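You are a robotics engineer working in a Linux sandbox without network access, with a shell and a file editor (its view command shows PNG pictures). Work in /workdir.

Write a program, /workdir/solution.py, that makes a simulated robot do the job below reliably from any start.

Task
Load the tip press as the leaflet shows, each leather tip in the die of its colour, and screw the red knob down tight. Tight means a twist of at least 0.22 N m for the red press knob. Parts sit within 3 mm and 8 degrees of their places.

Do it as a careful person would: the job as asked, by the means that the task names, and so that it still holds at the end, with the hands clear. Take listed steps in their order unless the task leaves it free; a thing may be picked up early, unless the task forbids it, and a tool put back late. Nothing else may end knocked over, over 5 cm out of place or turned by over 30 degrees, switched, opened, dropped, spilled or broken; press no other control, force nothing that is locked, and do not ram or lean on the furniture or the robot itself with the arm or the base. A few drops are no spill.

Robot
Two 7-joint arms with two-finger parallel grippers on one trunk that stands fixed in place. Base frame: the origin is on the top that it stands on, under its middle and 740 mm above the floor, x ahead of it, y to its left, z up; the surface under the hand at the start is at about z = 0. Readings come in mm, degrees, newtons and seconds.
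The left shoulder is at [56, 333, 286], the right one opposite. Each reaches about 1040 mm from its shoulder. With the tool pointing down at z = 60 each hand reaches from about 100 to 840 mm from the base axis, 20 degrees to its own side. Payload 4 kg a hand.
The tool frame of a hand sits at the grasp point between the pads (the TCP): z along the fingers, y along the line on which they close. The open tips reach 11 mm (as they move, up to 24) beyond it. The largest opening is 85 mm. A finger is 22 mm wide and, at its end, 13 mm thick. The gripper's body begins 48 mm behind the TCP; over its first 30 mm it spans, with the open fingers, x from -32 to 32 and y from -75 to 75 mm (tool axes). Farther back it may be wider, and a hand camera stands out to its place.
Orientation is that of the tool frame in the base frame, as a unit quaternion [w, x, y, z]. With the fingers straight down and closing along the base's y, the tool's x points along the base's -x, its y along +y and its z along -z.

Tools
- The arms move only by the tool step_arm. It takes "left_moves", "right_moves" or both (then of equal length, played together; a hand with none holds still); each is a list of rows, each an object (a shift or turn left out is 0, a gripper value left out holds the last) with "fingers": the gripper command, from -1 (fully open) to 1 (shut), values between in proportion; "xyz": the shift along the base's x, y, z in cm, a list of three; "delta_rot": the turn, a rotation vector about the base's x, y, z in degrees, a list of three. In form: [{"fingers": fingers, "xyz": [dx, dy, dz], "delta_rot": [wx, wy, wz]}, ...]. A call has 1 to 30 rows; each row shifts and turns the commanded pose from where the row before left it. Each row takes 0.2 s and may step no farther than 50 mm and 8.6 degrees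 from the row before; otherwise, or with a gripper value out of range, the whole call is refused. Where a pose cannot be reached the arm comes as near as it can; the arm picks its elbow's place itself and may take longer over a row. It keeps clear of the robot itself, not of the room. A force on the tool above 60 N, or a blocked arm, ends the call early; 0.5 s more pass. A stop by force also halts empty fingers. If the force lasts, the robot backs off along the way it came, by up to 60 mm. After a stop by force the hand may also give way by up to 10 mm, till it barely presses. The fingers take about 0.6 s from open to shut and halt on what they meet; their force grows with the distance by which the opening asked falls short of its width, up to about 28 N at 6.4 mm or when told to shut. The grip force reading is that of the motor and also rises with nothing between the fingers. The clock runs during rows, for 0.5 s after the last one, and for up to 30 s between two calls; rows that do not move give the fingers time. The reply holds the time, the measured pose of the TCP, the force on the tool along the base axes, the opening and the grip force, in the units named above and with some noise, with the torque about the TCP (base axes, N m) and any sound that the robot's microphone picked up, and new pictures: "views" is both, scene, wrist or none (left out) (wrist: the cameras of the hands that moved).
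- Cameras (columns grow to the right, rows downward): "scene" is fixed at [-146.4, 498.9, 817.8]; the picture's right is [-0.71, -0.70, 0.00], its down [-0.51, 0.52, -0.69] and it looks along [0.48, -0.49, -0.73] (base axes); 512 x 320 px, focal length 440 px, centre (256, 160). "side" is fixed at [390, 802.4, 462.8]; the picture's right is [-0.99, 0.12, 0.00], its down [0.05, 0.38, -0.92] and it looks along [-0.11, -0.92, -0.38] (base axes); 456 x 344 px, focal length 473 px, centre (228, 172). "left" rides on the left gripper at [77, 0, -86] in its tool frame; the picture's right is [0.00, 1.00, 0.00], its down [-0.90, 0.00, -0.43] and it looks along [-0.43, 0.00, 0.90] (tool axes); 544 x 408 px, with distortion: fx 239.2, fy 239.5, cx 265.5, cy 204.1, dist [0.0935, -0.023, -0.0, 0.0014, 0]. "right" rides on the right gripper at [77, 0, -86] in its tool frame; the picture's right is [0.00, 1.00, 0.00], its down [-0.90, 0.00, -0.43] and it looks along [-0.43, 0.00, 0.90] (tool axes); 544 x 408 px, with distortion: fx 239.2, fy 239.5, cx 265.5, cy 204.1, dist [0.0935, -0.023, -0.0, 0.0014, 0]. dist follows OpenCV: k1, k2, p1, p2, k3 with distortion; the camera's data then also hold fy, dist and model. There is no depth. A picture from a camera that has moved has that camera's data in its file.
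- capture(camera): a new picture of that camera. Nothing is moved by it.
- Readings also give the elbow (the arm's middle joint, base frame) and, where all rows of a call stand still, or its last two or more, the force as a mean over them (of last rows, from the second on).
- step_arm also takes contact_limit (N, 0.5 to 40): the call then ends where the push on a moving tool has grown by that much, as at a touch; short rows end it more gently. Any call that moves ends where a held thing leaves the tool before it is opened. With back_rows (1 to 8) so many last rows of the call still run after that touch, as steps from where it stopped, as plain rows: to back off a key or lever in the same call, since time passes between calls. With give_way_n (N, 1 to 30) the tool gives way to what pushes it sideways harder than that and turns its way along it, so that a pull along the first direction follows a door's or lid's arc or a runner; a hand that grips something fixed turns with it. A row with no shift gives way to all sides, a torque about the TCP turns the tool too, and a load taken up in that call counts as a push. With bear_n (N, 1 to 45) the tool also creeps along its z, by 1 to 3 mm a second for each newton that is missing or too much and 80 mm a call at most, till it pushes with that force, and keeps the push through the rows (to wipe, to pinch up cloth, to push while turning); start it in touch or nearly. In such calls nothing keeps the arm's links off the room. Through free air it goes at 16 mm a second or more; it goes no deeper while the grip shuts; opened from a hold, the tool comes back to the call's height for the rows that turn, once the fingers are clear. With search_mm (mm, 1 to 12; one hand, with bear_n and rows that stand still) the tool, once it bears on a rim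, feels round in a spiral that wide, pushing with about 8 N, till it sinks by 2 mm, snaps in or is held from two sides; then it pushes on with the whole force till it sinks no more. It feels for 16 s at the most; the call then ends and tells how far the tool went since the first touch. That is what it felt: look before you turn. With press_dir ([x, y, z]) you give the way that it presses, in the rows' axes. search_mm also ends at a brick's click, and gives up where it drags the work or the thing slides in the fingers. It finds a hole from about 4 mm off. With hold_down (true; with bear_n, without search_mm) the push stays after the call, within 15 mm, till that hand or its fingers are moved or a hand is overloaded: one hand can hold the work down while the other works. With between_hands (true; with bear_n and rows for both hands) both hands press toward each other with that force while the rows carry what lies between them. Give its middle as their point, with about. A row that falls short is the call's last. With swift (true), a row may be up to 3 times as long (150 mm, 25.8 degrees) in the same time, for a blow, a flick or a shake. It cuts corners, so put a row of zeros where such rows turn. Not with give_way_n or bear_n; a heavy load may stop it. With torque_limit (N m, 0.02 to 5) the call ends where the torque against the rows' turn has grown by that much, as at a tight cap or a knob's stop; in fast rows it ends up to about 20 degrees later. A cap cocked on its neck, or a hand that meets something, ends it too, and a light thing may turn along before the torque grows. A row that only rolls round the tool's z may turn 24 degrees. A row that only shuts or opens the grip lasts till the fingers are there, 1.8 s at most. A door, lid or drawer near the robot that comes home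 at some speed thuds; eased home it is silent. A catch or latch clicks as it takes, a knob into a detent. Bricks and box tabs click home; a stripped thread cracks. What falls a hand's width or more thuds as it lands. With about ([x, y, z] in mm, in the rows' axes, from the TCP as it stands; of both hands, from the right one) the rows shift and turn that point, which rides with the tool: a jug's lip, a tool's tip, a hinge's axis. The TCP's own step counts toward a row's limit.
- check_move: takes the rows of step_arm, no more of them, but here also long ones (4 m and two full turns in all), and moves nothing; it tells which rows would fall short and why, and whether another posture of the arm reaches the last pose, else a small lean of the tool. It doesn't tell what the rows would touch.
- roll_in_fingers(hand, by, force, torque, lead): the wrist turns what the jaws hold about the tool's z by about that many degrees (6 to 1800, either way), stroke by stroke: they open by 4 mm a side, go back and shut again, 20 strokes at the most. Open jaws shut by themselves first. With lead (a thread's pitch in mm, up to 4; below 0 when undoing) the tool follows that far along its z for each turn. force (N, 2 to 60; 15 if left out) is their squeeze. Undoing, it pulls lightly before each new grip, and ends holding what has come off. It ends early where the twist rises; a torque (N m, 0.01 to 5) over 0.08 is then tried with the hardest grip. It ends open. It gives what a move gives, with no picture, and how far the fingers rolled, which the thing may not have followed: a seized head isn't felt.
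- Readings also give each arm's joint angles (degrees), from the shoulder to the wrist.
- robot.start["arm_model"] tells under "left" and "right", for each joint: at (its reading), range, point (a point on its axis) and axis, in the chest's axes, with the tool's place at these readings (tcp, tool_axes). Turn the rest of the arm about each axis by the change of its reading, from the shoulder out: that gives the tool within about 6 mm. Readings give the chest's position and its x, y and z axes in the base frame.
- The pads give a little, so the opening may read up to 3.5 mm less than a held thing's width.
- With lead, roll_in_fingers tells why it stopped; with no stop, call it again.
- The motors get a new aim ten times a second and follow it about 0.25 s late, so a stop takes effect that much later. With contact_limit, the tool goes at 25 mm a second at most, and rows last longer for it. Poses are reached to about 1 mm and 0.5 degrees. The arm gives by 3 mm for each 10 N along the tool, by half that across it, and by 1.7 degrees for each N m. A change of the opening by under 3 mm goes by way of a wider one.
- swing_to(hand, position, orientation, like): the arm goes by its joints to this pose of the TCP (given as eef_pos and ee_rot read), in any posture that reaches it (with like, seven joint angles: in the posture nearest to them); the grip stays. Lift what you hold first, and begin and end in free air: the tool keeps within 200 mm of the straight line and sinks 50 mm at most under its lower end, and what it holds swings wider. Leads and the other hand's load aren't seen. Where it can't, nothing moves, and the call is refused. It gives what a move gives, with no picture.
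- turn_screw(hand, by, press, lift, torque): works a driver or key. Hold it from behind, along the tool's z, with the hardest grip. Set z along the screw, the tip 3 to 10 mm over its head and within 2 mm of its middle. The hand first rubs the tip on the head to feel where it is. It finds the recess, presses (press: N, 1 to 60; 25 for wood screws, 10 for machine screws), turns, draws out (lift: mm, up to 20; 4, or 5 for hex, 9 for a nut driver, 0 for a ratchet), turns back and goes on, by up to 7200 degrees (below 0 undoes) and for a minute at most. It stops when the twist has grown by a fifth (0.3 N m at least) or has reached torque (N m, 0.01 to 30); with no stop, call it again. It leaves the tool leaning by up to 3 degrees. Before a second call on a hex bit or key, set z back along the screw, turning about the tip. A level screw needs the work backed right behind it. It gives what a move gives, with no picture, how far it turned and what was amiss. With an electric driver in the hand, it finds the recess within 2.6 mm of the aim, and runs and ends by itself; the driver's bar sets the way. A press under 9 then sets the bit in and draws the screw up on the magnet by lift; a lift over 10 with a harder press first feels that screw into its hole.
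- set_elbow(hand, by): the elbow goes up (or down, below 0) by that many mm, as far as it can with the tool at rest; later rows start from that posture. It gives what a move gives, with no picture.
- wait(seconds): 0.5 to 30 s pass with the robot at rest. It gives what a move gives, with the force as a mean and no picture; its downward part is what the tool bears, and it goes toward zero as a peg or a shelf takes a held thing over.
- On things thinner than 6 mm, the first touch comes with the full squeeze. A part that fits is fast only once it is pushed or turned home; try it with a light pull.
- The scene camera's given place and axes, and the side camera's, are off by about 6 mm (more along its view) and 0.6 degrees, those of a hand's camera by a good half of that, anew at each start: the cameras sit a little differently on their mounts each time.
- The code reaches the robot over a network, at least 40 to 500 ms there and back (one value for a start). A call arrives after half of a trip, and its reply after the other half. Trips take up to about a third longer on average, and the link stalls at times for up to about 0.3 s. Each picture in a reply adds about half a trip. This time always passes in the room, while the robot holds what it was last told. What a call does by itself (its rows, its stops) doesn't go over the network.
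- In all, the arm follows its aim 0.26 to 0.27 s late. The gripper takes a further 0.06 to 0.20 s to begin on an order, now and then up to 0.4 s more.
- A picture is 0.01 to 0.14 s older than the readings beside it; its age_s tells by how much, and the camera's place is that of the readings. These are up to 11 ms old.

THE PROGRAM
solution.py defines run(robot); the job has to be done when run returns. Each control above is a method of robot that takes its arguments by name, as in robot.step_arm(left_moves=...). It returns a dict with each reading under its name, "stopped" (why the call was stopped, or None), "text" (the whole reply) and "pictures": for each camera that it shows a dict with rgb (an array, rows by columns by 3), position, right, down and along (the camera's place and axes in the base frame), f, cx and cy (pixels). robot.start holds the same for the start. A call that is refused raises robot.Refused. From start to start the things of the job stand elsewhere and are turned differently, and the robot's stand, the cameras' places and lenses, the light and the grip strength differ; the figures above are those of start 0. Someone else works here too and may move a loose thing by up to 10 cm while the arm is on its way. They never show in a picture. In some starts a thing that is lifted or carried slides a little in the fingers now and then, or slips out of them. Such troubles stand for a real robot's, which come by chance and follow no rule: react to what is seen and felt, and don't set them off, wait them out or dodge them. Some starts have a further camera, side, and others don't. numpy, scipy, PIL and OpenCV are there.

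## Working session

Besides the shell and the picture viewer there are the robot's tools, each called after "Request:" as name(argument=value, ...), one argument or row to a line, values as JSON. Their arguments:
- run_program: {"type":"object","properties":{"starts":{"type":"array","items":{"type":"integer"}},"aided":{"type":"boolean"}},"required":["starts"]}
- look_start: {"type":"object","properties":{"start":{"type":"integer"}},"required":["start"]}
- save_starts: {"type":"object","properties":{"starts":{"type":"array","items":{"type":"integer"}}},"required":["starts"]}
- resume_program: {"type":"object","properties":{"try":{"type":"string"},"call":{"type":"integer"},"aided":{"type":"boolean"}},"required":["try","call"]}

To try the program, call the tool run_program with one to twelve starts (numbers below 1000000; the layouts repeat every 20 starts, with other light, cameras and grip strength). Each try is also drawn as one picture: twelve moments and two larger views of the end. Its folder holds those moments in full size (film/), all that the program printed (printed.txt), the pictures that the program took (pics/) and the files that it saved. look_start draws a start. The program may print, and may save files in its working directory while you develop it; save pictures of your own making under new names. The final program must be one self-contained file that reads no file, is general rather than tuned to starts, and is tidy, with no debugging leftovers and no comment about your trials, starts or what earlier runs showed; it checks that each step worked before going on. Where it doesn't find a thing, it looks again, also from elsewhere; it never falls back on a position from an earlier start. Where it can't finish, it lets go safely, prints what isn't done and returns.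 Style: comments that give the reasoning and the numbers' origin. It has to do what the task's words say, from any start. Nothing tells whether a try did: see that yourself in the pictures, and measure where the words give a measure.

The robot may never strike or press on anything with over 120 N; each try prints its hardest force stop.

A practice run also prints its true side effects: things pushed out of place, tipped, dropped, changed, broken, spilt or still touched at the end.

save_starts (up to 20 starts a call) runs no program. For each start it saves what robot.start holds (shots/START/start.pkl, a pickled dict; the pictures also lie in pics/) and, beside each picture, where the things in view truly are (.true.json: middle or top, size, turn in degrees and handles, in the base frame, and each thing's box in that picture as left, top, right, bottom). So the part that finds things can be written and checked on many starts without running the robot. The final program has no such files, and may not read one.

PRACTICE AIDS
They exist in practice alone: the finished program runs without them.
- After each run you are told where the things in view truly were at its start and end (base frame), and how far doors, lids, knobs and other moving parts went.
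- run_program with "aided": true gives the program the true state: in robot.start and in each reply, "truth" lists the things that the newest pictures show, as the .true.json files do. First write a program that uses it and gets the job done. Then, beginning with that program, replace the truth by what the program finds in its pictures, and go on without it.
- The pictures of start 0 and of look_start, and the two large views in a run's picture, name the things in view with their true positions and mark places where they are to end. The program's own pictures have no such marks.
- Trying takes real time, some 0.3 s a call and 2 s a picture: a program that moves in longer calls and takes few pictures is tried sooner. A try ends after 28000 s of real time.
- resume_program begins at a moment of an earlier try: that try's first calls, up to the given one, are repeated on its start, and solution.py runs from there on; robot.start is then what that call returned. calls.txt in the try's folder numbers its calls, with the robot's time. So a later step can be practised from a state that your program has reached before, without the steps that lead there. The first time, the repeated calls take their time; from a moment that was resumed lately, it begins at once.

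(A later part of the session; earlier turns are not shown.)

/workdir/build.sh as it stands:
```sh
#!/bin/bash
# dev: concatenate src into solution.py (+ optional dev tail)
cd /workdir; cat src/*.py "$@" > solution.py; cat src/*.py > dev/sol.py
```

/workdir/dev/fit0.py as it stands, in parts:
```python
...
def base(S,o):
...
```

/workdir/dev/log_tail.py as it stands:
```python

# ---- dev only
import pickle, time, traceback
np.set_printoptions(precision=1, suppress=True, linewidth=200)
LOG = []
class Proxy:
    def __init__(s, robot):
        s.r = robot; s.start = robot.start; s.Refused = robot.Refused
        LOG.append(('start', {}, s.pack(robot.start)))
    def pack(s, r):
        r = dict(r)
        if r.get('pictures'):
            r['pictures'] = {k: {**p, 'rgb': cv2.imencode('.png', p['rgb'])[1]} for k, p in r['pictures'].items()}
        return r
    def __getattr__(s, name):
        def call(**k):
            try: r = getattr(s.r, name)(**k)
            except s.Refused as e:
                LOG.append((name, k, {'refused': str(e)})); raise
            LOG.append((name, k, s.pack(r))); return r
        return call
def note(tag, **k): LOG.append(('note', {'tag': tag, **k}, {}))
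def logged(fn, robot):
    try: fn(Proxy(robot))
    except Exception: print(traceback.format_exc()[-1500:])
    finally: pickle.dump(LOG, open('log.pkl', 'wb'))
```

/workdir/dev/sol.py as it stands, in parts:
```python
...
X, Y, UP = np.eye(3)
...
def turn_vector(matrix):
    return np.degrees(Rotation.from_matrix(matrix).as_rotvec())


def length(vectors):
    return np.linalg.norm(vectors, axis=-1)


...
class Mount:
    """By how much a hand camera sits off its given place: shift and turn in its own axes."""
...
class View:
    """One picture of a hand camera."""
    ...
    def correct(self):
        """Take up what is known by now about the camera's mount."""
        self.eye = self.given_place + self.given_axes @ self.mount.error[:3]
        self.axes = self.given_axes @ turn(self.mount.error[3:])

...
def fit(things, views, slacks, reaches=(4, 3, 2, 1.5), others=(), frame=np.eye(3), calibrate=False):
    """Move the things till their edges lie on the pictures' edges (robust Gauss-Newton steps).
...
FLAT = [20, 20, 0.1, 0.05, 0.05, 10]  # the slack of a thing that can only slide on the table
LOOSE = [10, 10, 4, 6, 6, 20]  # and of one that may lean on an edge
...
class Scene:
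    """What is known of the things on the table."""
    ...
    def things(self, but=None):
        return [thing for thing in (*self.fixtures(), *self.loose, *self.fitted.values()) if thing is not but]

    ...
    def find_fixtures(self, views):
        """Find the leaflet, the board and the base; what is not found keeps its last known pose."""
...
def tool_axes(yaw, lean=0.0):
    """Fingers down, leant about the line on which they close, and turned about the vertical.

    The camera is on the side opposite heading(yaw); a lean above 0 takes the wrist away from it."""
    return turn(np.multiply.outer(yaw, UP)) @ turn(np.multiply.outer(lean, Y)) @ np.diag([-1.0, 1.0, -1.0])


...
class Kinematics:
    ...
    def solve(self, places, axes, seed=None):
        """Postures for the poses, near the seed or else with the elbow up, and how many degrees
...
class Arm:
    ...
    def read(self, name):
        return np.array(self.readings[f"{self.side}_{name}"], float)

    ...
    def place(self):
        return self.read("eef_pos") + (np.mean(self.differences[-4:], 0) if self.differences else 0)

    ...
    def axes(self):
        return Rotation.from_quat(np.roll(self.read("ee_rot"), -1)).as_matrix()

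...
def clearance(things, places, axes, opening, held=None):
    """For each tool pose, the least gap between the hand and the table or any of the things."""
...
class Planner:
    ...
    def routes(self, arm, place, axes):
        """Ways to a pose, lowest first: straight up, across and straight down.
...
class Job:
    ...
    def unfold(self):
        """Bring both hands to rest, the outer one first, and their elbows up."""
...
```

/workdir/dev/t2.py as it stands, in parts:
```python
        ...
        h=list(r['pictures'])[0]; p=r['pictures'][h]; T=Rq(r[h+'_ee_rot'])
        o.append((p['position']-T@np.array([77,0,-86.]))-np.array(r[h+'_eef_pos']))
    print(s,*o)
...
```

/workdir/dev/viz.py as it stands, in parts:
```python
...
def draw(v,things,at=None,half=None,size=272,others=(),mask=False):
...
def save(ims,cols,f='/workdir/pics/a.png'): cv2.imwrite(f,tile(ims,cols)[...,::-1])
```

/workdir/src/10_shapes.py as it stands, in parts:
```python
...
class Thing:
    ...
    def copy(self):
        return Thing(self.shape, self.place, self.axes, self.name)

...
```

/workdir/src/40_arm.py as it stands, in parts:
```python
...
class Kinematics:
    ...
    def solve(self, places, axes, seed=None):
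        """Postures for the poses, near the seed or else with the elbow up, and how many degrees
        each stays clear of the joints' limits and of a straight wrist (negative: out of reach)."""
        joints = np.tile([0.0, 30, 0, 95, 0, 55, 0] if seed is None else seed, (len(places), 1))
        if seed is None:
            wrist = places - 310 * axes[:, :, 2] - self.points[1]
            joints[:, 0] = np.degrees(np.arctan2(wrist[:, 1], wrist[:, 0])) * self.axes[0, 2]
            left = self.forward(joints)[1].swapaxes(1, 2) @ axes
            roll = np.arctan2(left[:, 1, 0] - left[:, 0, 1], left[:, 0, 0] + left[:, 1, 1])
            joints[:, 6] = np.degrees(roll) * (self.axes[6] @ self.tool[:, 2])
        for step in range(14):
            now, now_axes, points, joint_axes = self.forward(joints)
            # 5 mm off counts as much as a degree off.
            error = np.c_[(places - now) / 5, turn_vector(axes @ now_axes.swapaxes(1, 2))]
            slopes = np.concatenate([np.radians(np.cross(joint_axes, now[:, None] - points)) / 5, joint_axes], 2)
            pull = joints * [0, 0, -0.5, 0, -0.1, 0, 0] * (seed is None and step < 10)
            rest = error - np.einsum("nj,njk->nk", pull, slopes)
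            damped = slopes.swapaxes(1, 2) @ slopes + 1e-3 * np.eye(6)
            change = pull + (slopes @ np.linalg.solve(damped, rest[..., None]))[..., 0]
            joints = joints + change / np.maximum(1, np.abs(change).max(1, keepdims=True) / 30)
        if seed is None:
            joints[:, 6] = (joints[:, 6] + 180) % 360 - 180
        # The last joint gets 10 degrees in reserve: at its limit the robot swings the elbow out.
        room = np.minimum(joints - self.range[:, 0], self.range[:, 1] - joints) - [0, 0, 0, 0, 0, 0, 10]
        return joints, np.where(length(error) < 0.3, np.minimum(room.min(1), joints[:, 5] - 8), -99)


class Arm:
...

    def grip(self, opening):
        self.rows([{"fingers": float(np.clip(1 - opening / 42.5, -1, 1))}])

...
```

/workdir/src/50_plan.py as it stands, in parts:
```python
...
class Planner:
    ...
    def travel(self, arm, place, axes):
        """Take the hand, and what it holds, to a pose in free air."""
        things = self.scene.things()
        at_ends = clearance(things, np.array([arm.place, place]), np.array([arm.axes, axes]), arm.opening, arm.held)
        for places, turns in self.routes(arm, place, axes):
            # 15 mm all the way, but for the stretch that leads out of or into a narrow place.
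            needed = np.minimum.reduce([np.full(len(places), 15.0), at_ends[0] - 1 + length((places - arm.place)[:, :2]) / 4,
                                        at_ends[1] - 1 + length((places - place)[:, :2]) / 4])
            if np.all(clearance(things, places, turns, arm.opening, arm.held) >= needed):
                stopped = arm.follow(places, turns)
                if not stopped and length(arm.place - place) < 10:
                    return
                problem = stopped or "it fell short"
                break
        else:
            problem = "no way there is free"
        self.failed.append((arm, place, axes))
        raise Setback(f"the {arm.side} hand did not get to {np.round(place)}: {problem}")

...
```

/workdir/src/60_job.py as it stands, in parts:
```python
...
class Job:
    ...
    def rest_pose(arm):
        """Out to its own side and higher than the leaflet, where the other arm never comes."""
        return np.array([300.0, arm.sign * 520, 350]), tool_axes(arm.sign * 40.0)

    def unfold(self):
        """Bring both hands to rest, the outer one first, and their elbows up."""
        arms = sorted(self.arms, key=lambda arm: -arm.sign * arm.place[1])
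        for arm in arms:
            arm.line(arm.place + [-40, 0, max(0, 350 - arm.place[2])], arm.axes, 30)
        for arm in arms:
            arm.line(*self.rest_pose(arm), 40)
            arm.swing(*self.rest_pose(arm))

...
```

Request:
run_program(
  starts=[11,5],
  aided=true,
)

```text
start 11: the program ran to its end; ended at 19 s after 7 calls; force stops 0; side effects: none; picture: runs/011_start11/film.png
truly, at the start (base frame, mm): tip press base middle [294.0, 89.0, 52.0], turned 18.0 degrees; blue leather tip middle [169.0, 257.0, 4.0], turned 119.0 degrees; brass plunger middle [77.0, 100.0, 14.0], turned -47.0 degrees; brown leather tip middle [433.0, 161.0, 4.0], turned 81.0 degrees; brass plunger middle [159.0, -31.0, 14.0], turned -18.0 degrees; black leather tip middle [329.0, 200.0, 13.0], turned -16.0 degrees; brass plunger middle [452.0, 35.0, 14.0], turned -31.0 degrees; pressure plate middle [271.0, -130.0, 19.0], turned 75.0 degrees; red press knob middle [153.0, 138.0, 11.0], turned 66.0 degrees; tip press leaflet middle [569.0, 76.0, 133.0], turned -96.0 degrees; tip press board middle [318.0, 40.0, 5.0], turned -90.0 degrees
truly, at the end (base frame, mm): tip press base middle [294.0, 89.0, 52.0], turned 18.0 degrees; blue leather tip middle [169.0, 257.0, 4.0], turned 119.0 degrees; brass plunger middle [77.0, 100.0, 14.0], turned -47.0 degrees; brown leather tip middle [433.0, 161.0, 4.0], turned 81.0 degrees; brass plunger middle [159.0, -31.0, 14.0], turned -18.0 degrees; black leather tip middle [329.0, 200.0, 13.0], turned -16.0 degrees; brass plunger middle [452.0, 35.0, 14.0], turned -31.0 degrees; pressure plate middle [271.0, -130.0, 19.0], turned 75.0 degrees; red press knob middle [153.0, 138.0, 11.0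], turned 66.0 degrees
Traceback (most recent call last):
  File "solution.py", line 1001, in logged
    try: fn(Proxy(robot))
         ~~^^^^^^^^^^^^^^
  File "solution.py", line 1009, in collect
    for arm in J.arms: views += J.overview(arm)
                                ~~~~~~~~~~^^^^^
  File "solution.py", line 965, in overview
    self.travel(arm, np.multiply(place, [1.0, arm.sign, 1.0]), tool_axes(0.0, lean))
    ~~~~~~~~~~~^^^^^^^^^^^^^^^^^^^^^^^^^^^^^^^^^^^^^^^^^^^^^^^^^^^^^^^^^^^^^^^^^^^^^
  File "solution.py", line 951, in travel
    self.planner.travel(arm, place, axes)
    ~~~~~~~~~~~~~~~~~~~^^^^^^^^^^^^^^^^^^
  File "solution.py", line 883, in travel
    raise Setback(f"the {arm.side} hand did not get to {np.round(place)}: {problem}")
<run_path>.Setback: the left hand did not get to [357. 250. 230.]: no way there is free

start 5: the program ran to its end; ended at 29 s after 7 calls; force stops 0; side effects: none; picture: runs/011_start5/film.png
truly, at the start (base frame, mm): tip press base middle [179.0, 190.0, 47.0], turned -87.0 degrees; blue leather tip middle [276.0, 177.0, 4.0], turned -100.0 degrees; brass plunger middle [213.0, 2.0, 23.0], turned -79.0 degrees; brass plunger middle [54.0, -89.0, 14.0], turned 169.0 degrees; black leather tip middle [299.0, 114.0, 13.0], turned -22.0 degrees; brass plunger middle [209.0, -112.0, 23.0], turned -79.0 degrees; pressure plate middle [81.0, -224.0, 10.0], turned -104.0 degrees; red press knob middle [75.0, 99.0, 11.0], turned 122.0 degrees; tip press leaflet middle [469.0, -33.0, 133.0], turned -92.0 degrees; tip press board middle [230.0, -73.0, 5.0], turned -93.0 degrees
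truly, at the end (base frame, mm): tip press base middle [179.0, 190.0, 47.0], turned -87.0 degrees; blue leather tip middle [276.0, 177.0, 4.0], turned -100.0 degrees; brass plunger middle [213.0, 2.0, 23.0], turned -79.0 degrees; brass plunger middle [54.0, -89.0, 14.0], turned 169.0 degrees; black leather tip middle [299.0, 114.0, 13.0], turned -22.0 degrees; brass plunger middle [209.0, -112.0, 23.0], turned -79.0 degrees; pressure plate middle [81.0, -224.0, 10.0], turned -104.0 degrees; red press knob middle [75.0, 99.0, 11.0], turned 122.0 degrees
Traceback (most recent call last):
  File "solution.py", line 1001, in logged
    try: fn(Proxy(robot))
         ~~^^^^^^^^^^^^^^
  File "solution.py", line 1009, in collect
    for arm in J.arms: views += J.overview(arm)
                                ~~~~~~~~~~^^^^^
  File "solution.py", line 965, in overview
    self.travel(arm, np.multiply(place, [1.0, arm.sign, 1.0]), tool_axes(0.0, lean))
    ~~~~~~~~~~~^^^^^^^^^^^^^^^^^^^^^^^^^^^^^^^^^^^^^^^^^^^^^^^^^^^^^^^^^^^^^^^^^^^^^
  File "solution.py", line 951, in travel
    self.planner.travel(arm, place, axes)
    ~~~~~~~~~~~~~~~~~~~^^^^^^^^^^^^^^^^^^
  File "solution.py", line 883, in travel
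    raise Setback(f"the {arm.side} hand did not get to {np.round(place)}: {problem}")
<run_path>.Setback: the left hand did not get to [357. 250. 230.]: no way there is free
```

```bash
cd /workdir; wc -l src/*; cat > dev/replay.py <<'E'
"""Replay a logged try offline: Robot gives back the recorded replies in order."""
import pickle,cv2,numpy as np
class End(BaseException): pass
def unpack(r):
    r=dict(r)
    if r.get('pictures'): r['pictures']={k:{**p,'rgb':cv2.imdecode(p['rgb'],1)} for k,p in r['pictures'].items()}
    return r
def load(run): 
    import glob
    return pickle.load(open(glob.glob(f'/workdir/runs/{run}/log.pkl')[0],'rb'))
class Robot:
    class Refused(Exception): pass
    def __init__(s,run):
        s.log=[e for e in load(run) if e[0]!='note']; s.start=unpack(s.log[0][2]); s.i=1
    def __getattr__(s,name):
        def call(**k):
            if s.i>=len(s.log): raise End('log ends')
            n,kk,r=s.log[s.i]
            if n!=name: raise End(f'diverged at {s.i}: {name} vs logged {n}')
            s.i+=1
            if 'refused' in r: raise s.Refused(r['refused'])
            return unpack(r)
        return call
E
cd dev; cat > t5.py <<'E'
from sol import *
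from replay import *
np.set_printoptions(precision=1,suppress=True,linewidth=200)
R=Robot('011_start11'); J=Job(R); J.unfold(); a=J.arms[0]
for n,k,r in R.log[1:]: print(n,r['t'],r['left_joint angles'],r['right_joint angles'])
p,ax=np.array([357.,250,230]),tool_axes(0.)
print(a.place,a.kinematics.solve(p[None],ax[None]),a.kinematics.solve(a.place[None],a.axes[None],a.read('joint angles')))
for P,T in J.planner.routes(a,p,ax): print(P,clearance(J.scene.things(),P,T,85)); break
E
python3 t5.py
```

```text
   53 src/00_head.py
  201 src/10_shapes.py
  165 src/20_view.py
  227 src/30_find.py
  147 src/40_arm.py
  113 src/50_plan.py
   71 src/60_job.py
  977 total
step_arm 1.3 [-69.4, 29.2, -100.7, 96.1, 28.7, 89.7, 147.1] [45.2, 18.3, 0.7, 75.6, -0.2, 86.1, 135.5]
step_arm 2.6 [-69.3, 29.2, -100.6, 96.0, 28.7, 89.8, 147.1] [47.7, 14.5, -0.8, 80.8, 0.2, 84.7, 131.4]
step_arm 4.8 [-105.8, 32.6, -106.0, 97.7, 31.0, 92.2, 138.1] [47.7, 14.5, -0.8, 80.7, 0.2, 84.8, 131.5]
swing_to 12.9 [22.0, -3.7, 57.8, 100.6, 3.2, 81.6, 175.2] [47.7, 14.5, -0.8, 80.7, 0.2, 84.8, 131.5]
step_arm 16.8 [21.9, -3.7, 57.7, 100.6, 3.3, 81.6, 175.2] [18.1, -3.6, 54.4, 100.8, 3.0, 81.5, 175.7]
swing_to 17.8 [21.9, -3.7, 57.7, 100.6, 3.3, 81.6, 175.1] [18.0, -3.1, 54.4, 100.5, 2.7, 81.4, 175.9]
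swing_to 18.8 [21.9, -3.7, 57.7, 100.6, 3.3, 81.6, 175.1] [18.0, -3.1, 54.4, 100.5, 2.7, 81.4, 175.9]
[299.4 519.9 350. ] (array([[ 14.8,   5.5,  -0. , 116.2,  -0. ,  58.3, 165.2]]), array([-0.2])) (array([[ 21.9,  -3.8,  57.6, 100.6,   3.4,  81.5, 174.9]]), array([-9.9]))
```

```bash
cd /workdir; python3 - <<'E'
s=open('src/60_job.py').read()
s=s.replace("np.array([300.0, arm.sign * 520, 350]), tool_axes(arm.sign * 40.0)","np.array([380.0, arm.sign * 560, 340]), tool_axes(arm.sign * 90.0)")
s=s.replace("max(0, 350 - arm.place[2])","max(0, 340 - arm.place[2])")
s=s.replace("tool_axes(0.0, lean))","tool_axes(arm.sign * 5.0, lean))")
open('src/60_job.py','w').write(s)
s=open('src/40_arm.py').read()
s=s.replace("gets 10 degrees","gets 6 degrees").replace("[0, 0, 0, 0, 0, 0, 10]","[0, 0, 0, 0, 0, 0, 6]")
open('src/40_arm.py','w').write(s)
E
./build.sh dev/log_tail.py dev/collect_tail.py
```

```text
(no output)
```

Request:
run_program(
  starts=[11],
  aided=true,
)

```text
start 11: the program ran to its end; ended at 188 s after 68 calls; force stops 0; side effects: none; picture: runs/012_start11/film.png
truly, at the start (base frame, mm): tip press base middle [294.0, 89.0, 52.0], turned 18.0 degrees; blue leather tip middle [169.0, 257.0, 4.0], turned 119.0 degrees; brass plunger middle [77.0, 100.0, 14.0], turned -47.0 degrees; brown leather tip middle [433.0, 161.0, 4.0], turned 81.0 degrees; brass plunger middle [159.0, -31.0, 14.0], turned -18.0 degrees; black leather tip middle [329.0, 200.0, 13.0], turned -16.0 degrees; brass plunger middle [452.0, 35.0, 14.0], turned -31.0 degrees; pressure plate middle [271.0, -130.0, 19.0], turned 75.0 degrees; red press knob middle [153.0, 138.0, 11.0], turned 66.0 degrees; tip press leaflet middle [569.0, 76.0, 133.0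], turned -96.0 degrees; tip press board middle [318.0, 40.0, 5.0], turned -90.0 degrees
truly, at the end (base frame, mm): tip press base middle [294.0, 89.0, 52.0], turned 18.0 degrees; blue leather tip middle [169.0, 257.0, 4.0], turned 119.0 degrees; brass plunger middle [77.0, 100.0, 14.0], turned -47.0 degrees; brown leather tip middle [433.0, 161.0, 4.0], turned 81.0 degrees; brass plunger middle [159.0, -31.0, 14.0], turned -18.0 degrees; black leather tip middle [329.0, 200.0, 13.0], turned -16.0 degrees; brass plunger middle [452.0, 35.0, 14.0], turned -31.0 degrees; pressure plate middle [271.0, -130.0, 19.0], turned 75.0 degrees; red press knob middle [153.0, 138.0, 11.0], turned 66.0 degrees
[ 80.   34.7  32.3  97.5 -22.2  54.  -99.2]
[ 61.4  18.3  23.9 123.5 -11.8  40.1 -89.6]
[294.   88.8  50.7] 0.76 [ 0.3  1.2 -8.7 -0.3 -0.4  0.3] [ 0.6  2.  -7.2  0.1 -0.5  0.6]
t 188.1 max q3 45.6
```

```bash
cd /workdir/dev; cat > data2.py <<'E'
from viz import *
from replay import *
def groups(run):
    """views grouped by the note that follows them"""
    M={'left':Mount(),'right':Mount()}; out=[]; cur=[]; rd={}
    for n,k,r in load(run):
        rd.update(r)
        if n=='capture':
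            h=k['camera']; v=View(unpack(r)['pictures'][h],M[h],rd[h+'_gripper_width']); v.side=h; v.q=rd[h+'_joint angles']; cur.append(v)
        if n=='note': out.append((k,cur)); cur=[]
    return out,M
E
cat > t6.py <<'E'
from data2 import *
np.set_printoptions(precision=1,suppress=True,linewidth=200)
G,M=groups('012_start11'); S=Scene(); S.find_fixtures(G[0][1]); cal=G[1][1]
fit([S.base],cal,[LOOSE],(10,8,6,4,3,2,1.5,1.5),S.things(S.base),calibrate=True)
print(S.base.place,M['left'].error,M['right'].error)
for v in cal: print(v.side,v.eye,np.round(v.q))
ims=[draw(v,[S.base],S.base.middle-20*UP,90,320) for v in cal]
for k,V in G[2:]:
    for v in V: v.correct(); ims.append(draw(v,[],np.array(k['truth']['centre']),28 if 'tip' not in k['truth']['name'] else 14,320))
save(ims,5)
E
python3 t6.py
```

```text
[294.   88.7   8.2] [ 0.3  1.2 -8.7 -0.3 -0.4  0.3] [ 0.6  2.  -7.2  0.1 -0.5  0.6]
right [201.   13.1 266.3] [ 35.  32. -42.  98.  25.  58. 134.]
right [131.5 151.8 196.3] [ 73.  37. -14.  94.  32.  60.  57.]
right [306.4 161.2 278.3] [ 55.  27.  -6. 100.  -2.  45.  21.]
right [485.7  90.6 218.5] [ 50.  47.  10.  66. -21.  83. -36.]
right [340.    5.5 227.7] [ 80.  35.  32.  98. -22.  54. -99.]
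left [184.5 128.8 264.7] [ 10.  16. -46. 122.  15.  47. 134.]
left [202.5 -58.4 198.2] [ 58.  29. -16. 108.  26.  60.  31.]
left [328.9  25.3 280. ] [ 35.  10. -10. 125.  -1.  36.  16.]
left [488.1  89.8 218.3] [ 33.  34.   7.  92. -13.  72. -21.]
left [340.3 175.3 228.2] [ 61.  18.  24. 124. -12.  40. -90.]
```

View /workdir/pics/a.png

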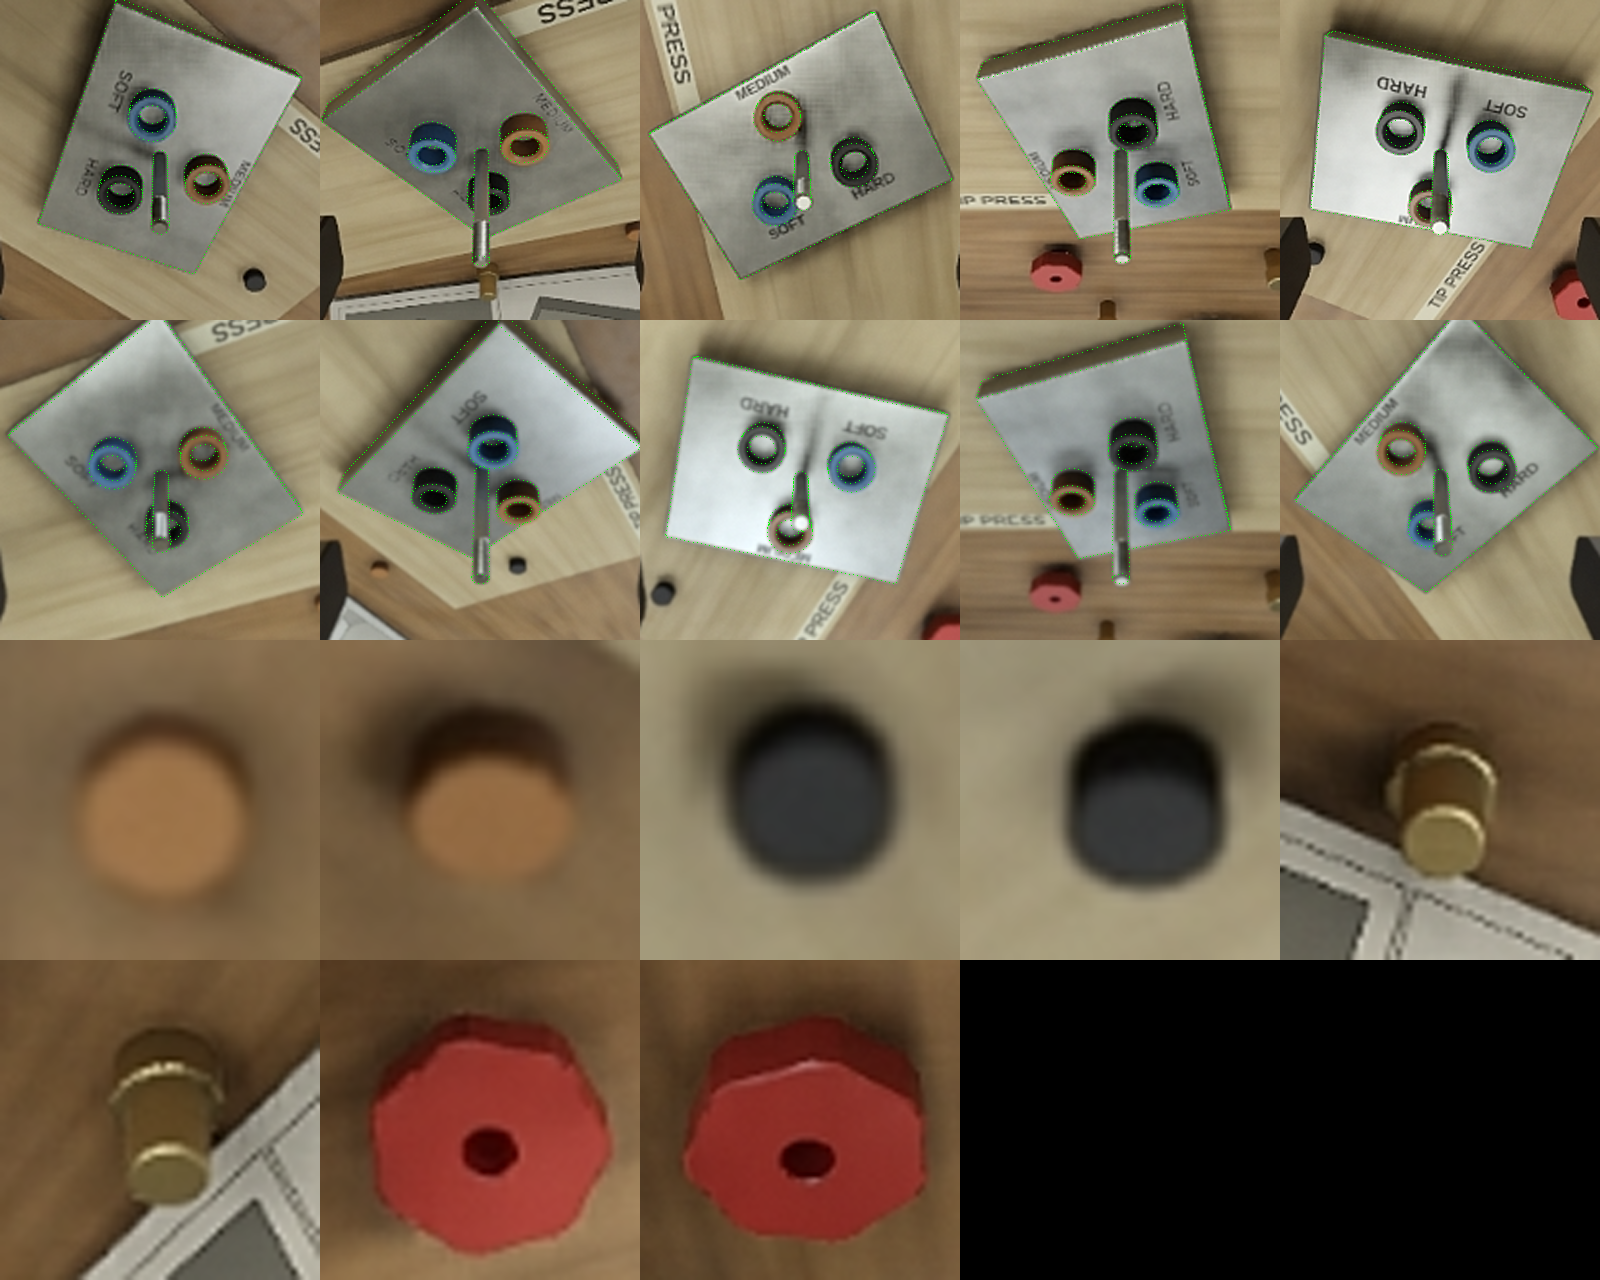

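```bash
cd /workdir; python3 - <<'E'
s=open('src/40_arm.py').read()
s=s.replace('''    def grip(self, opening):''','''    def raise_elbow(self):
        """Rows let the elbow drift sideways; the plans count on it being up (third joint near 0)."""
        if abs(self.read("joint angles")[2]) > 12:
            self.call("set_elbow", hand=self.side, by=200)

    def grip(self, opening):''')
open('src/40_arm.py','w').write(s)
s=open('src/50_plan.py').read()
s=s.replace('''                if not stopped and length(arm.place - place) < 10:
                    return
''','''                if not stopped and length(arm.place - place) < 10:
                    return arm.raise_elbow()
''')
open('src/50_plan.py','w').write(s)
E
./build.sh dev/log_tail.py dev/collect_tail.py
```

```text
(no output)
```

Request:
run_program(
  starts=[42,45,46,47,50,59],
  aided=true,
)

```text
start 42: the program ran to its end; ended at 222 s after 98 calls; force stops 0; side effects: none; picture: runs/013_start42/film.png
truly, at the start (base frame, mm): tip press base middle [278.0, -63.0, 52.0], turned 97.0 degrees; blue leather tip middle [296.0, -258.0, 13.0], turned -164.0 degrees; brass plunger middle [473.0, -159.0, 9.0], turned 14.0 degrees; brown leather tip middle [256.0, 174.0, 4.0], turned -111.0 degrees; brass plunger middle [384.0, 159.0, 14.0], turned -138.0 degrees; black leather tip middle [312.0, 202.0, 4.0], turned -101.0 degrees; brass plunger middle [320.0, 163.0, 14.0], turned -137.0 degrees; pressure plate middle [221.0, -280.0, 17.0], turned 98.0 degrees; red press knob middle [136.0, 2.0, 11.0], turned -166.0 degrees; tip press leaflet middle [596.0, -123.0, 133.0], turned -97.0 degrees; tip press board middle [313.0, -70.0, 5.0], turned -93.0 degrees
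truly, at the end (base frame, mm): tip press base middle [278.0, -63.0, 52.0], turned 97.0 degrees; brass plunger middle [473.0, -159.0, 9.0], turned 14.0 degrees; brown leather tip middle [256.0, 174.0, 4.0], turned -111.0 degrees; brass plunger middle [384.0, 159.0, 14.0], turned -138.0 degrees; black leather tip middle [312.0, 202.0, 4.0], turned -101.0 degrees; brass plunger middle [320.0, 163.0, 14.0], turned -137.0 degrees; pressure plate middle [221.0, -280.0, 17.0], turned 98.0 degrees; red press knob middle [136.0, 2.0, 11.0], turned -166.0 degrees
[ 68.8  20.1  27.5 121.9 -14.4  41.1 -91.5]
[ 66.9  30.4  12.4 101.3  -8.3  49.1 -90.7]
[277.2 -63.3  50.9] 0.77 [ 3.2 -1.6 -8.1 -0.4 -0.4  0.3] [ -1.3   0.4 -10.3   0.3   0.1   0.3]
t 221.9 max q3 39.6

start 45: the program ran to its end; ended at 222 s after 90 calls; force stops 0; side effects: none; picture: runs/013_start45/film.png
truly, at the start (base frame, mm): tip press base middle [179.0, 190.0, 47.0], turned -87.0 degrees; blue leather tip middle [276.0, 177.0, 4.0], turned -100.0 degrees; brass plunger middle [213.0, 2.0, 23.0], turned -79.0 degrees; brass plunger middle [54.0, -89.0, 14.0], turned 169.0 degrees; black leather tip middle [299.0, 114.0, 13.0], turned -22.0 degrees; brass plunger middle [209.0, -112.0, 23.0], turned -79.0 degrees; pressure plate middle [81.0, -224.0, 10.0], turned -104.0 degrees; red press knob middle [75.0, 99.0, 11.0], turned 122.0 degrees; tip press leaflet middle [469.0, -33.0, 133.0], turned -92.0 degrees; tip press board middle [230.0, -73.0, 5.0], turned -93.0 degrees
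truly, at the end (base frame, mm): tip press base middle [179.0, 190.0, 47.0], turned -87.0 degrees; blue leather tip middle [276.0, 177.0, 4.0], turned -100.0 degrees; brass plunger middle [213.0, 2.0, 23.0], turned -79.0 degrees; brass plunger middle [54.0, -89.0, 14.0], turned 169.0 degrees; black leather tip middle [299.0, 114.0, 13.0], turned -22.0 degrees; brass plunger middle [209.0, -112.0, 23.0], turned -79.0 degrees; pressure plate middle [81.0, -224.0, 10.0], turned -104.0 degrees; red press knob middle [75.0, 99.0, 11.0], turned 122.0 degrees
[74.6 41.7 -4.3 79.7  3.5 58.8  0.6]
[ 34.9   1.8 -17.9 133.8   0.5  44.6   6.6]
[178.5 190.5  47.6] 0.77 [ 2.7  3.2 -6.9  0.   0.7 -0.1] [ 3.1  0.9 -5.7  0.  -0.3 -0. ]
t 222.2 max q3 44.5

start 46: the program ran to its end; ended at 192 s after 87 calls; force stops 0; side effects: none; picture: runs/013_start46/film.png
truly, at the start (base frame, mm): tip press base middle [263.0, 40.0, 52.0], turned -90.0 degrees; blue leather tip middle [346.0, 89.0, 13.0], turned 12.0 degrees; brass plunger middle [259.0, 303.0, 14.0], turned -149.0 degrees; brown leather tip middle [314.0, 250.0, 7.0], turned 3.0 degrees; brass plunger middle [105.0, 249.0, 9.0], turned -158.0 degrees; black leather tip middle [123.0, -26.0, 4.0], turned 41.0 degrees; brass plunger middle [76.0, 155.0, 14.0], turned 91.0 degrees; pressure plate middle [174.0, -204.0, 10.0], turned 86.0 degrees; red press knob middle [234.0, 156.0, 20.0], turned -151.0 degrees; tip press leaflet middle [488.0, 29.0, 133.0], turned -88.0 degrees; tip press board middle [268.0, 40.0, 5.0], turned -90.0 degrees
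truly, at the end (base frame, mm): tip press base middle [263.0, 40.0, 52.0], turned -90.0 degrees; brass plunger middle [259.0, 303.0, 14.0], turned -149.0 degrees; brown leather tip middle [314.0, 250.0, 7.0], turned 3.0 degrees; brass plunger middle [105.0, 249.0, 9.0], turned -158.0 degrees; brass plunger middle [76.0, 155.0, 14.0], turned 91.0 degrees; pressure plate middle [174.0, -204.0, 10.0], turned 86.0 degrees; red press knob middle [234.0, 156.0, 20.0], turned -151.0 degrees
[  78.9   27.3   27.8  109.   -16.9   47.9 -122.2]
[  75.6   20.    29.   120.9  -14.4   42.3 -137.2]
[263.   39.5  52. ] 0.73 [-0.3 -8.4 -5.4 -0.5  0.2  0.2] [ 2.6 -0.6 -9.7 -0.3 -0.2  0.5]
t 192.1 max q3 45.3

start 47: the program ran to its end; ended at 209 s after 79 calls; force stops 0; side effects: none; picture: runs/013_start47/film.png
truly, at the start (base frame, mm): tip press base middle [184.0, 67.0, 52.0], turned -125.0 degrees; blue leather tip middle [294.0, 137.0, 13.0], turned -32.0 degrees; brass plunger middle [278.0, 330.0, 14.0], turned 26.0 degrees; brown leather tip middle [249.0, 370.0, 4.0], turned -16.0 degrees; black leather tip middle [299.0, 66.0, 13.0], turned 118.0 degrees; brass plunger middle [156.0, 194.0, 23.0], turned 13.0 degrees; pressure plate middle [279.0, -101.0, 19.0], turned -43.0 degrees; red press knob middle [129.0, -130.0, 11.0], turned -42.0 degrees; tip press leaflet middle [487.0, 39.0, 133.0], turned -92.0 degrees; tip press board middle [218.0, 90.0, 5.0], turned -90.0 degrees
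truly, at the end (base frame, mm): tip press base middle [184.0, 67.0, 52.0], turned -125.0 degrees; blue leather tip middle [294.0, 137.0, 13.0], turned -32.0 degrees; brass plunger middle [278.0, 330.0, 14.0], turned 26.0 degrees; black leather tip middle [299.0, 66.0, 13.0], turned 118.0 degrees; brass plunger middle [156.0, 194.0, 23.0], turned 13.0 degrees; pressure plate middle [279.0, -101.0, 19.0], turned -43.0 degrees; red press knob middle [129.0, -130.0, 11.0], turned -42.0 degrees
[ 89.1  26.7  26.8 109.5 -16.5  47.2 -93.3]
[  84.8   13.1   28.2  130.8  -10.5   37.9 -108.9]
[183.4  66.9  50.9] 0.75 [ 3.1  0.1 -2.6  0.4 -0.1  0.5] [ 1.2 -0.8 -5.4  0.3 -0.1  0.3]
t 209.2 max q3 60.4

start 50: the program ran to its end; ended at 193 s after 91 calls; force stops 0; side effects: none; picture: runs/013_start50/film.png
truly, at the start (base frame, mm): tip press base middle [264.0, -97.0, 50.0], turned 0.0 degrees; blue leather tip middle [273.0, 95.0, 13.0], turned 143.0 degrees; brass plunger middle [301.0, 177.0, 14.0], turned -91.0 degrees; brown leather tip middle [437.0, -87.0, 4.0], turned -73.0 degrees; brass plunger middle [163.0, -111.0, 14.0], turned 101.0 degrees; black leather tip middle [249.0, 214.0, 4.0], turned -20.0 degrees; brass plunger middle [200.0, 82.0, 9.0], turned -124.0 degrees; pressure plate middle [339.0, -283.0, 16.0], turned 83.0 degrees; red press knob middle [426.0, -177.0, 14.0], turned 89.0 degrees; tip press leaflet middle [585.0, 32.0, 133.0], turned -97.0 degrees; tip press board middle [318.0, -60.0, 5.0], turned -90.0 degrees
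truly, at the end (base frame, mm): tip press base middle [264.0, -97.0, 50.0], turned 0.0 degrees; blue leather tip middle [273.0, 95.0, 13.0], turned 143.0 degrees; brass plunger middle [301.0, 177.0, 14.0], turned -91.0 degrees; brown leather tip middle [437.0, -87.0, 4.0], turned -73.0 degrees; brass plunger middle [163.0, -111.0, 14.0], turned 101.0 degrees; black leather tip middle [249.0, 214.0, 4.0], turned -20.0 degrees; brass plunger middle [200.0, 82.0, 9.0], turned -124.0 degrees; pressure plate middle [339.0, -283.0, 16.0], turned 83.0 degrees; red press knob middle [426.0, -177.0, 14.0], turned 89.0 degrees
[ 75.9  16.7  37.7 127.4 -15.5  40.4 -87.5]
[  80.    33.    26.9   98.1  -17.8   53.3 -106. ]
[263.9 -97.2  50.6] 0.8 [ 1.6 -0.3 -3.3  0.3 -0.4  0.5] [-0.1  0.4 -9.6  0.1 -0.3  0.3]
t 192.5 max q3 43.3

start 59: the program ran to its end; ended at 243 s after 98 calls; force stops 0; side effects: none; picture: runs/013_start59/film.png
truly, at the start (base frame, mm): tip press base middle [263.0, -10.0, 52.0], turned -90.0 degrees; blue leather tip middle [103.0, 12.0, 4.0], turned 24.0 degrees; brass plunger middle [185.0, 124.0, 23.0], turned 10.0 degrees; brown leather tip middle [88.0, 147.0, 4.0], turned 25.0 degrees; brass plunger middle [225.0, 180.0, 23.0], turned -177.0 degrees; black leather tip middle [278.0, 87.0, 13.0], turned -47.0 degrees; brass plunger middle [186.0, 215.0, 9.0], turned -14.0 degrees; pressure plate middle [322.0, -198.0, 19.0], turned 25.0 degrees; red press knob middle [92.0, -99.0, 11.0], turned -136.0 degrees; tip press leaflet middle [537.0, 11.0, 133.0], turned -79.0 degrees; tip press board middle [268.0, -10.0, 5.0], turned -90.0 degrees
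truly, at the end (base frame, mm): tip press base middle [263.0, -10.0, 52.0], turned -90.0 degrees; blue leather tip middle [103.0, 12.0, 4.0], turned 24.0 degrees; brass plunger middle [185.0, 124.0, 23.0], turned 10.0 degrees; brown leather tip middle [88.0, 147.0, 4.0], turned 25.0 degrees; brass plunger middle [225.0, 180.0, 23.0], turned -177.0 degrees; black leather tip middle [278.0, 87.0, 13.0], turned -47.0 degrees; brass plunger middle [186.0, 215.0, 9.0], turned -14.0 degrees; pressure plate middle [322.0, -198.0, 19.0], turned 25.0 degrees; red press knob middle [92.0, -99.0, 11.0], turned -136.0 degrees
[ 77.6  23.2  29.8 114.6 -15.8  46.1 -78.7]
[ 73.5  24.1  22.9 111.8 -12.8  46.5 -83.6]
[262.6  -9.8  51.2] 0.75 [-1.   4.3 -2.7  0.4  0.2  0.3] [-6.5  2.6 -3.4 -0.1  0.2  0.2]
t 242.6 max q3 44.8
```

```bash
cd /workdir/dev; cat > t7.py <<'E'
from data2 import *
np.set_printoptions(precision=1,suppress=True,linewidth=200)
L=load('013_start42'); prev=None
for n,k,r in L[1:]:
    if n=='set_elbow':
        h=k['hand']; print(h,np.round(prev[h+'_joint angles']),np.round(r[h+'_joint angles']),prev[h+'_elbow'][2],r[h+'_elbow'][2],round(r['t']-prev['t'],1),np.subtract(r[h+'_eef_pos'],prev[h+'_eef_pos']),[l for l in r['text'].split('\n') if not l.startswith(('left_','right_','chest','truth','t:'))][:1])
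    if 'left_joint angles' in r: prev=r
G,M=groups('013_start42'); S=Scene(); S.find_fixtures(G[0][1]); cal=G[1][1]
fit([S.base],cal,[LOOSE],(10,8,6,4,3,2,1.5,1.5),S.things(S.base),calibrate=True)
np.set_printoptions(precision=2)
for v in cal+G[0][1]:
    b=S.base.copy(); fit([b],[v],[[5,5,.01,.01,.01,5]],(2,1.5,1.5)); print(v.side,b.place-S.base.place,turn_vector(b.axes@S.base.axes.T)[2].round(2),round(b.seen),round(b.support,2))
E
python3 t7.py
```

```text
left [-11.   7. -28. 116.   3.  58. 156.] [-11.   7. -28. 116.   3.  58. 156.] 705.3 705.3 1.0 [ 0.  -0.1  0. ] ['left hand out of reach, approached as far as the arm can: row 1']
left [ 19.  22. -33.  99.  13.  64. 119.] [ 29.  20. -19.  99.   7.  63. 125.] 677.4 683.6 1.4 [0. 0. 0.] ['left hand out of reach, approached as far as the arm can: row 1']
left [ 22.  25. -22. 101.  -9.  72. 135.] [ 22.  25. -22. 101.  -9.  72. 135.] 669.2 669.2 0.9 [0.  0.1 0. ] ['left hand out of reach, approached as far as the arm can: row 1']
left [ -0.  16. -18. 115.  -5.  73. 159.] [ -0.  16. -18. 115.  -5.  73. 159.] 691.3 691.3 1.0 [ 0.   0.  -0.1] ['left hand out of reach, approached as far as the arm can: row 1']
left [-25.  11.  13.  88.  -2.  81. 129.] [-25.  11.  13.  88.  -2.  81. 129.] 700.1 700.1 1.0 [0. 0. 0.] ['left hand out of reach, approached as far as the arm can: row 1']
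right [-11.   7. -28. 115.   4.  58. 156.] [-11.   7. -28. 115.   4.  58. 156.] 702.3 702.3 1.0 [0.1 0.  0. ] ['right hand out of reach, approached as far as the arm can: row 1']
right [ 19.  22. -33.  99.  13.  63. 119.] [ 29.  19. -19.  99.   7.  62. 125.] 677.2 682.7 1.4 [-0.1  0.1  0.2] ['right hand out of reach, approached as far as the arm can: row 1']
right [ 22.  25. -22. 101.  -9.  72. 136.] [ 22.  25. -22. 101.  -9.  72. 136.] 671.0 671.0 1.0 [ 0.  -0.1  0. ] ['right hand out of reach, approached as far as the arm can: row 1']
right [  0.  15. -18. 116.  -5.  73. 159.] [  0.  16. -18. 116.  -5.  73. 159.] 691.9 691.9 0.9 [-0.1  0.  -0.1] ['right hand out of reach, approached as far as the arm can: row 1']
right [ 30.  14. -28. 121.   9.  46. 136.] [ 30.  14. -28. 121.   9.  46. 136.] 693.6 693.6 0.9 [0. 0. 0.] ['right hand out of reach, approached as far as the arm can: row 1']
right [ 45.  35.  19.  93. -21.  73. -18.] [ 45.  35.  19.  93. -21.  73. -18.] 629.6 629.6 0.9 [0. 0. 0.] ['right hand out of reach, approached as far as the arm can: row 1']
right [ 78.  22.  40. 122. -21.  43. -84.] [ 69.  20.  28. 122. -14.  41. -92.] 675.4 680.2 1.4 [0.  0.  0.1] ['right hand out of reach, approached as far as the arm can: row 1']
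right [-22.  12.  18.  88.  -4.  81. 130.] [-22.  12.  18.  88.  -4.  81. 130.] 699.2 699.2 1.0 [0.  0.  0.1] ['right hand out of reach, approached as far as the arm can: row 1']
left [ 41.  27. -31. 103.  17.  54. 141.] [ 48.  25. -20. 104.  11.  53. 146.] 659.4 666.2 1.3 [-0.1  0.1 -0.4] ['left hand out of reach, approached as far as the arm can: row 1']
left [ 68.  23.  13. 105. -13.  43.  32.] [ 68.  23.  13. 105. -13.  43.  32.] 671.4 671.4 0.9 [0. 0. 0.] ['left hand out of reach, approached as far as the arm can: row 1']
left [ 60.  50.  25.  63. -26.  90. -16.] [ 57.  50.  19.  63. -22.  88. -18.] 552.0 553.4 1.2 [-0.4  0.2  0. ] ['left hand out of reach, approached as far as the arm can: row 1']
left [ 84.  34.  38. 102. -25.  53. -75.] [ 67.  30.  12. 101.  -8.  49. -91.] 633.0 647.8 1.8 [ 0.3 -0.1 -0.3] ['left hand out of reach, approached as far as the arm can: row 1']
right [  5.  32. -26. 106.  19.  46. 139.] [ 12.  30. -17. 106.  12.  45. 146.] 642.4 647.9 1.3 [ 0.  -0.1  0.1] ['right hand out of reach, approached as far as the arm can: row 1']
right [46. 38. 13. 94.  7. 56. 61.] [46. 38. 13. 94.  7. 56. 61.] 617.6 617.6 1.0 [0.  0.  0.1] ['right hand out of reach, approached as far as the arm can: row 1']
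right [-17.  11.  24.  89.  -4.  81. 131.] [-17.  11.  24.  89.  -4.  81. 131.] 697.8 697.8 1.0 [0.  0.  0.1] ['right hand out of reach, approached as far as the arm can: row 1']
left [ 26.  16. -20. 135.  10.  31.  46.] [ 26.  16. -20. 135.  10.  31.  46.] 691.6 691.6 1.0 [0. 0. 0.] ['left hand out of reach, approached as far as the arm can: row 1']
right [ 29.  16. -18. 136.  19.  43.  17.] [ 29.  16. -18. 136.  19.  43.  17.] 695.8 695.8 0.9 [0.1 0.1 0.1] ['right hand out of reach, approached as far as the arm can: row 1']
right [ 0.41 -0.23  0.  ] -0.04 1197 0.86
right [ 0.36 -0.54  0.  ] -0.22 1289 0.76
right [ 0.2  -0.18 -0.  ] -0.04 1058 0.88
right [0.99 0.   0.  ] 0.28 1067 0.77
right [ 0.15 -0.17 -0.  ] 0.07 1376 0.8
left [-0.12  0.01  0.  ] -0.13 1244 0.8
left [-0.8   0.15  0.  ] -0.34 1284 0.79
left [-0.39 -0.05 -0.  ] 0.08 1144 0.83
left [-0.32  0.36  0.  ] -0.1 1148 0.72
left [-0.38  0.13 -0.  ] -0.1 1400 0.79
left [ 0.76  0.4  -0.  ] 0.05 272 0.89
left [ 1.44 -0.33 -0.  ] 0.29 1401 0.47
left [-1.08 -0.41 -0.  ] -0.04 873 0.57
left [-1.71  2.69 -0.  ] 0.97 662 0.67
right [ 0.4   0.27 -0.  ] 0.43 1340 0.29
right [ 2.42  0.06 -0.  ] 0.78 1153 0.36
right [ 0.13  0.14 -0.  ] 0.06 943 0.46
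right [ 0.64 -1.86 -0.  ] 0.56 1033 0.5
```

```bash
cd /workdir/dev; cat > t8.py <<'E'
from data2 import *
from scipy.optimize import least_squares
np.set_printoptions(precision=2,suppress=True,linewidth=200)
G,M=groups('013_start42'); S=Scene(); S.find_fixtures(G[0][1]); cal=G[1][1]
fit([S.base],cal,[LOOSE],(10,8,6,4,3,2,1.5,1.5),S.things(S.base),calibrate=True)
for v in G[0][1]: v.correct()
fit([S.board],G[0][1]+cal,[FLAT],(5,4,3,2,1.5),S.things(S.board)); print(S.board.place,S.board.support)
for v in G[0][1]:
    b=S.base.copy(); fit([b],[v],[[5,5,.01,.01,.01,5]],(2,1.5,1.5)); print(v.side,b.place-S.base.place,turn_vector(b.axes@S.base.axes.T)[2].round(2),round(b.seen),round(b.support,2))
E
python3 t8.py
```

```text
[312.78 -70.41   0.08] 0.47418165421512953
left [-2.82 -1.44  0.  ] 0.01 276 0.73
left [-2.45 -0.34 -0.  ] -0.32 1367 0.71
left [-0.71 -2.16 -0.  ] 0.31 849 0.77
left [-1.49 -3.69  0.  ] -0.02 677 0.62
right [-0.8   2.59 -0.  ] 0.31 1308 0.75
right [-1.41  0.01 -0.  ] 0.21 1106 0.82
right [ 0.38 -0.49 -0.  ] 0.35 909 0.86
right [ 1.33  1.65 -0.  ] 0.1 988 0.84
```

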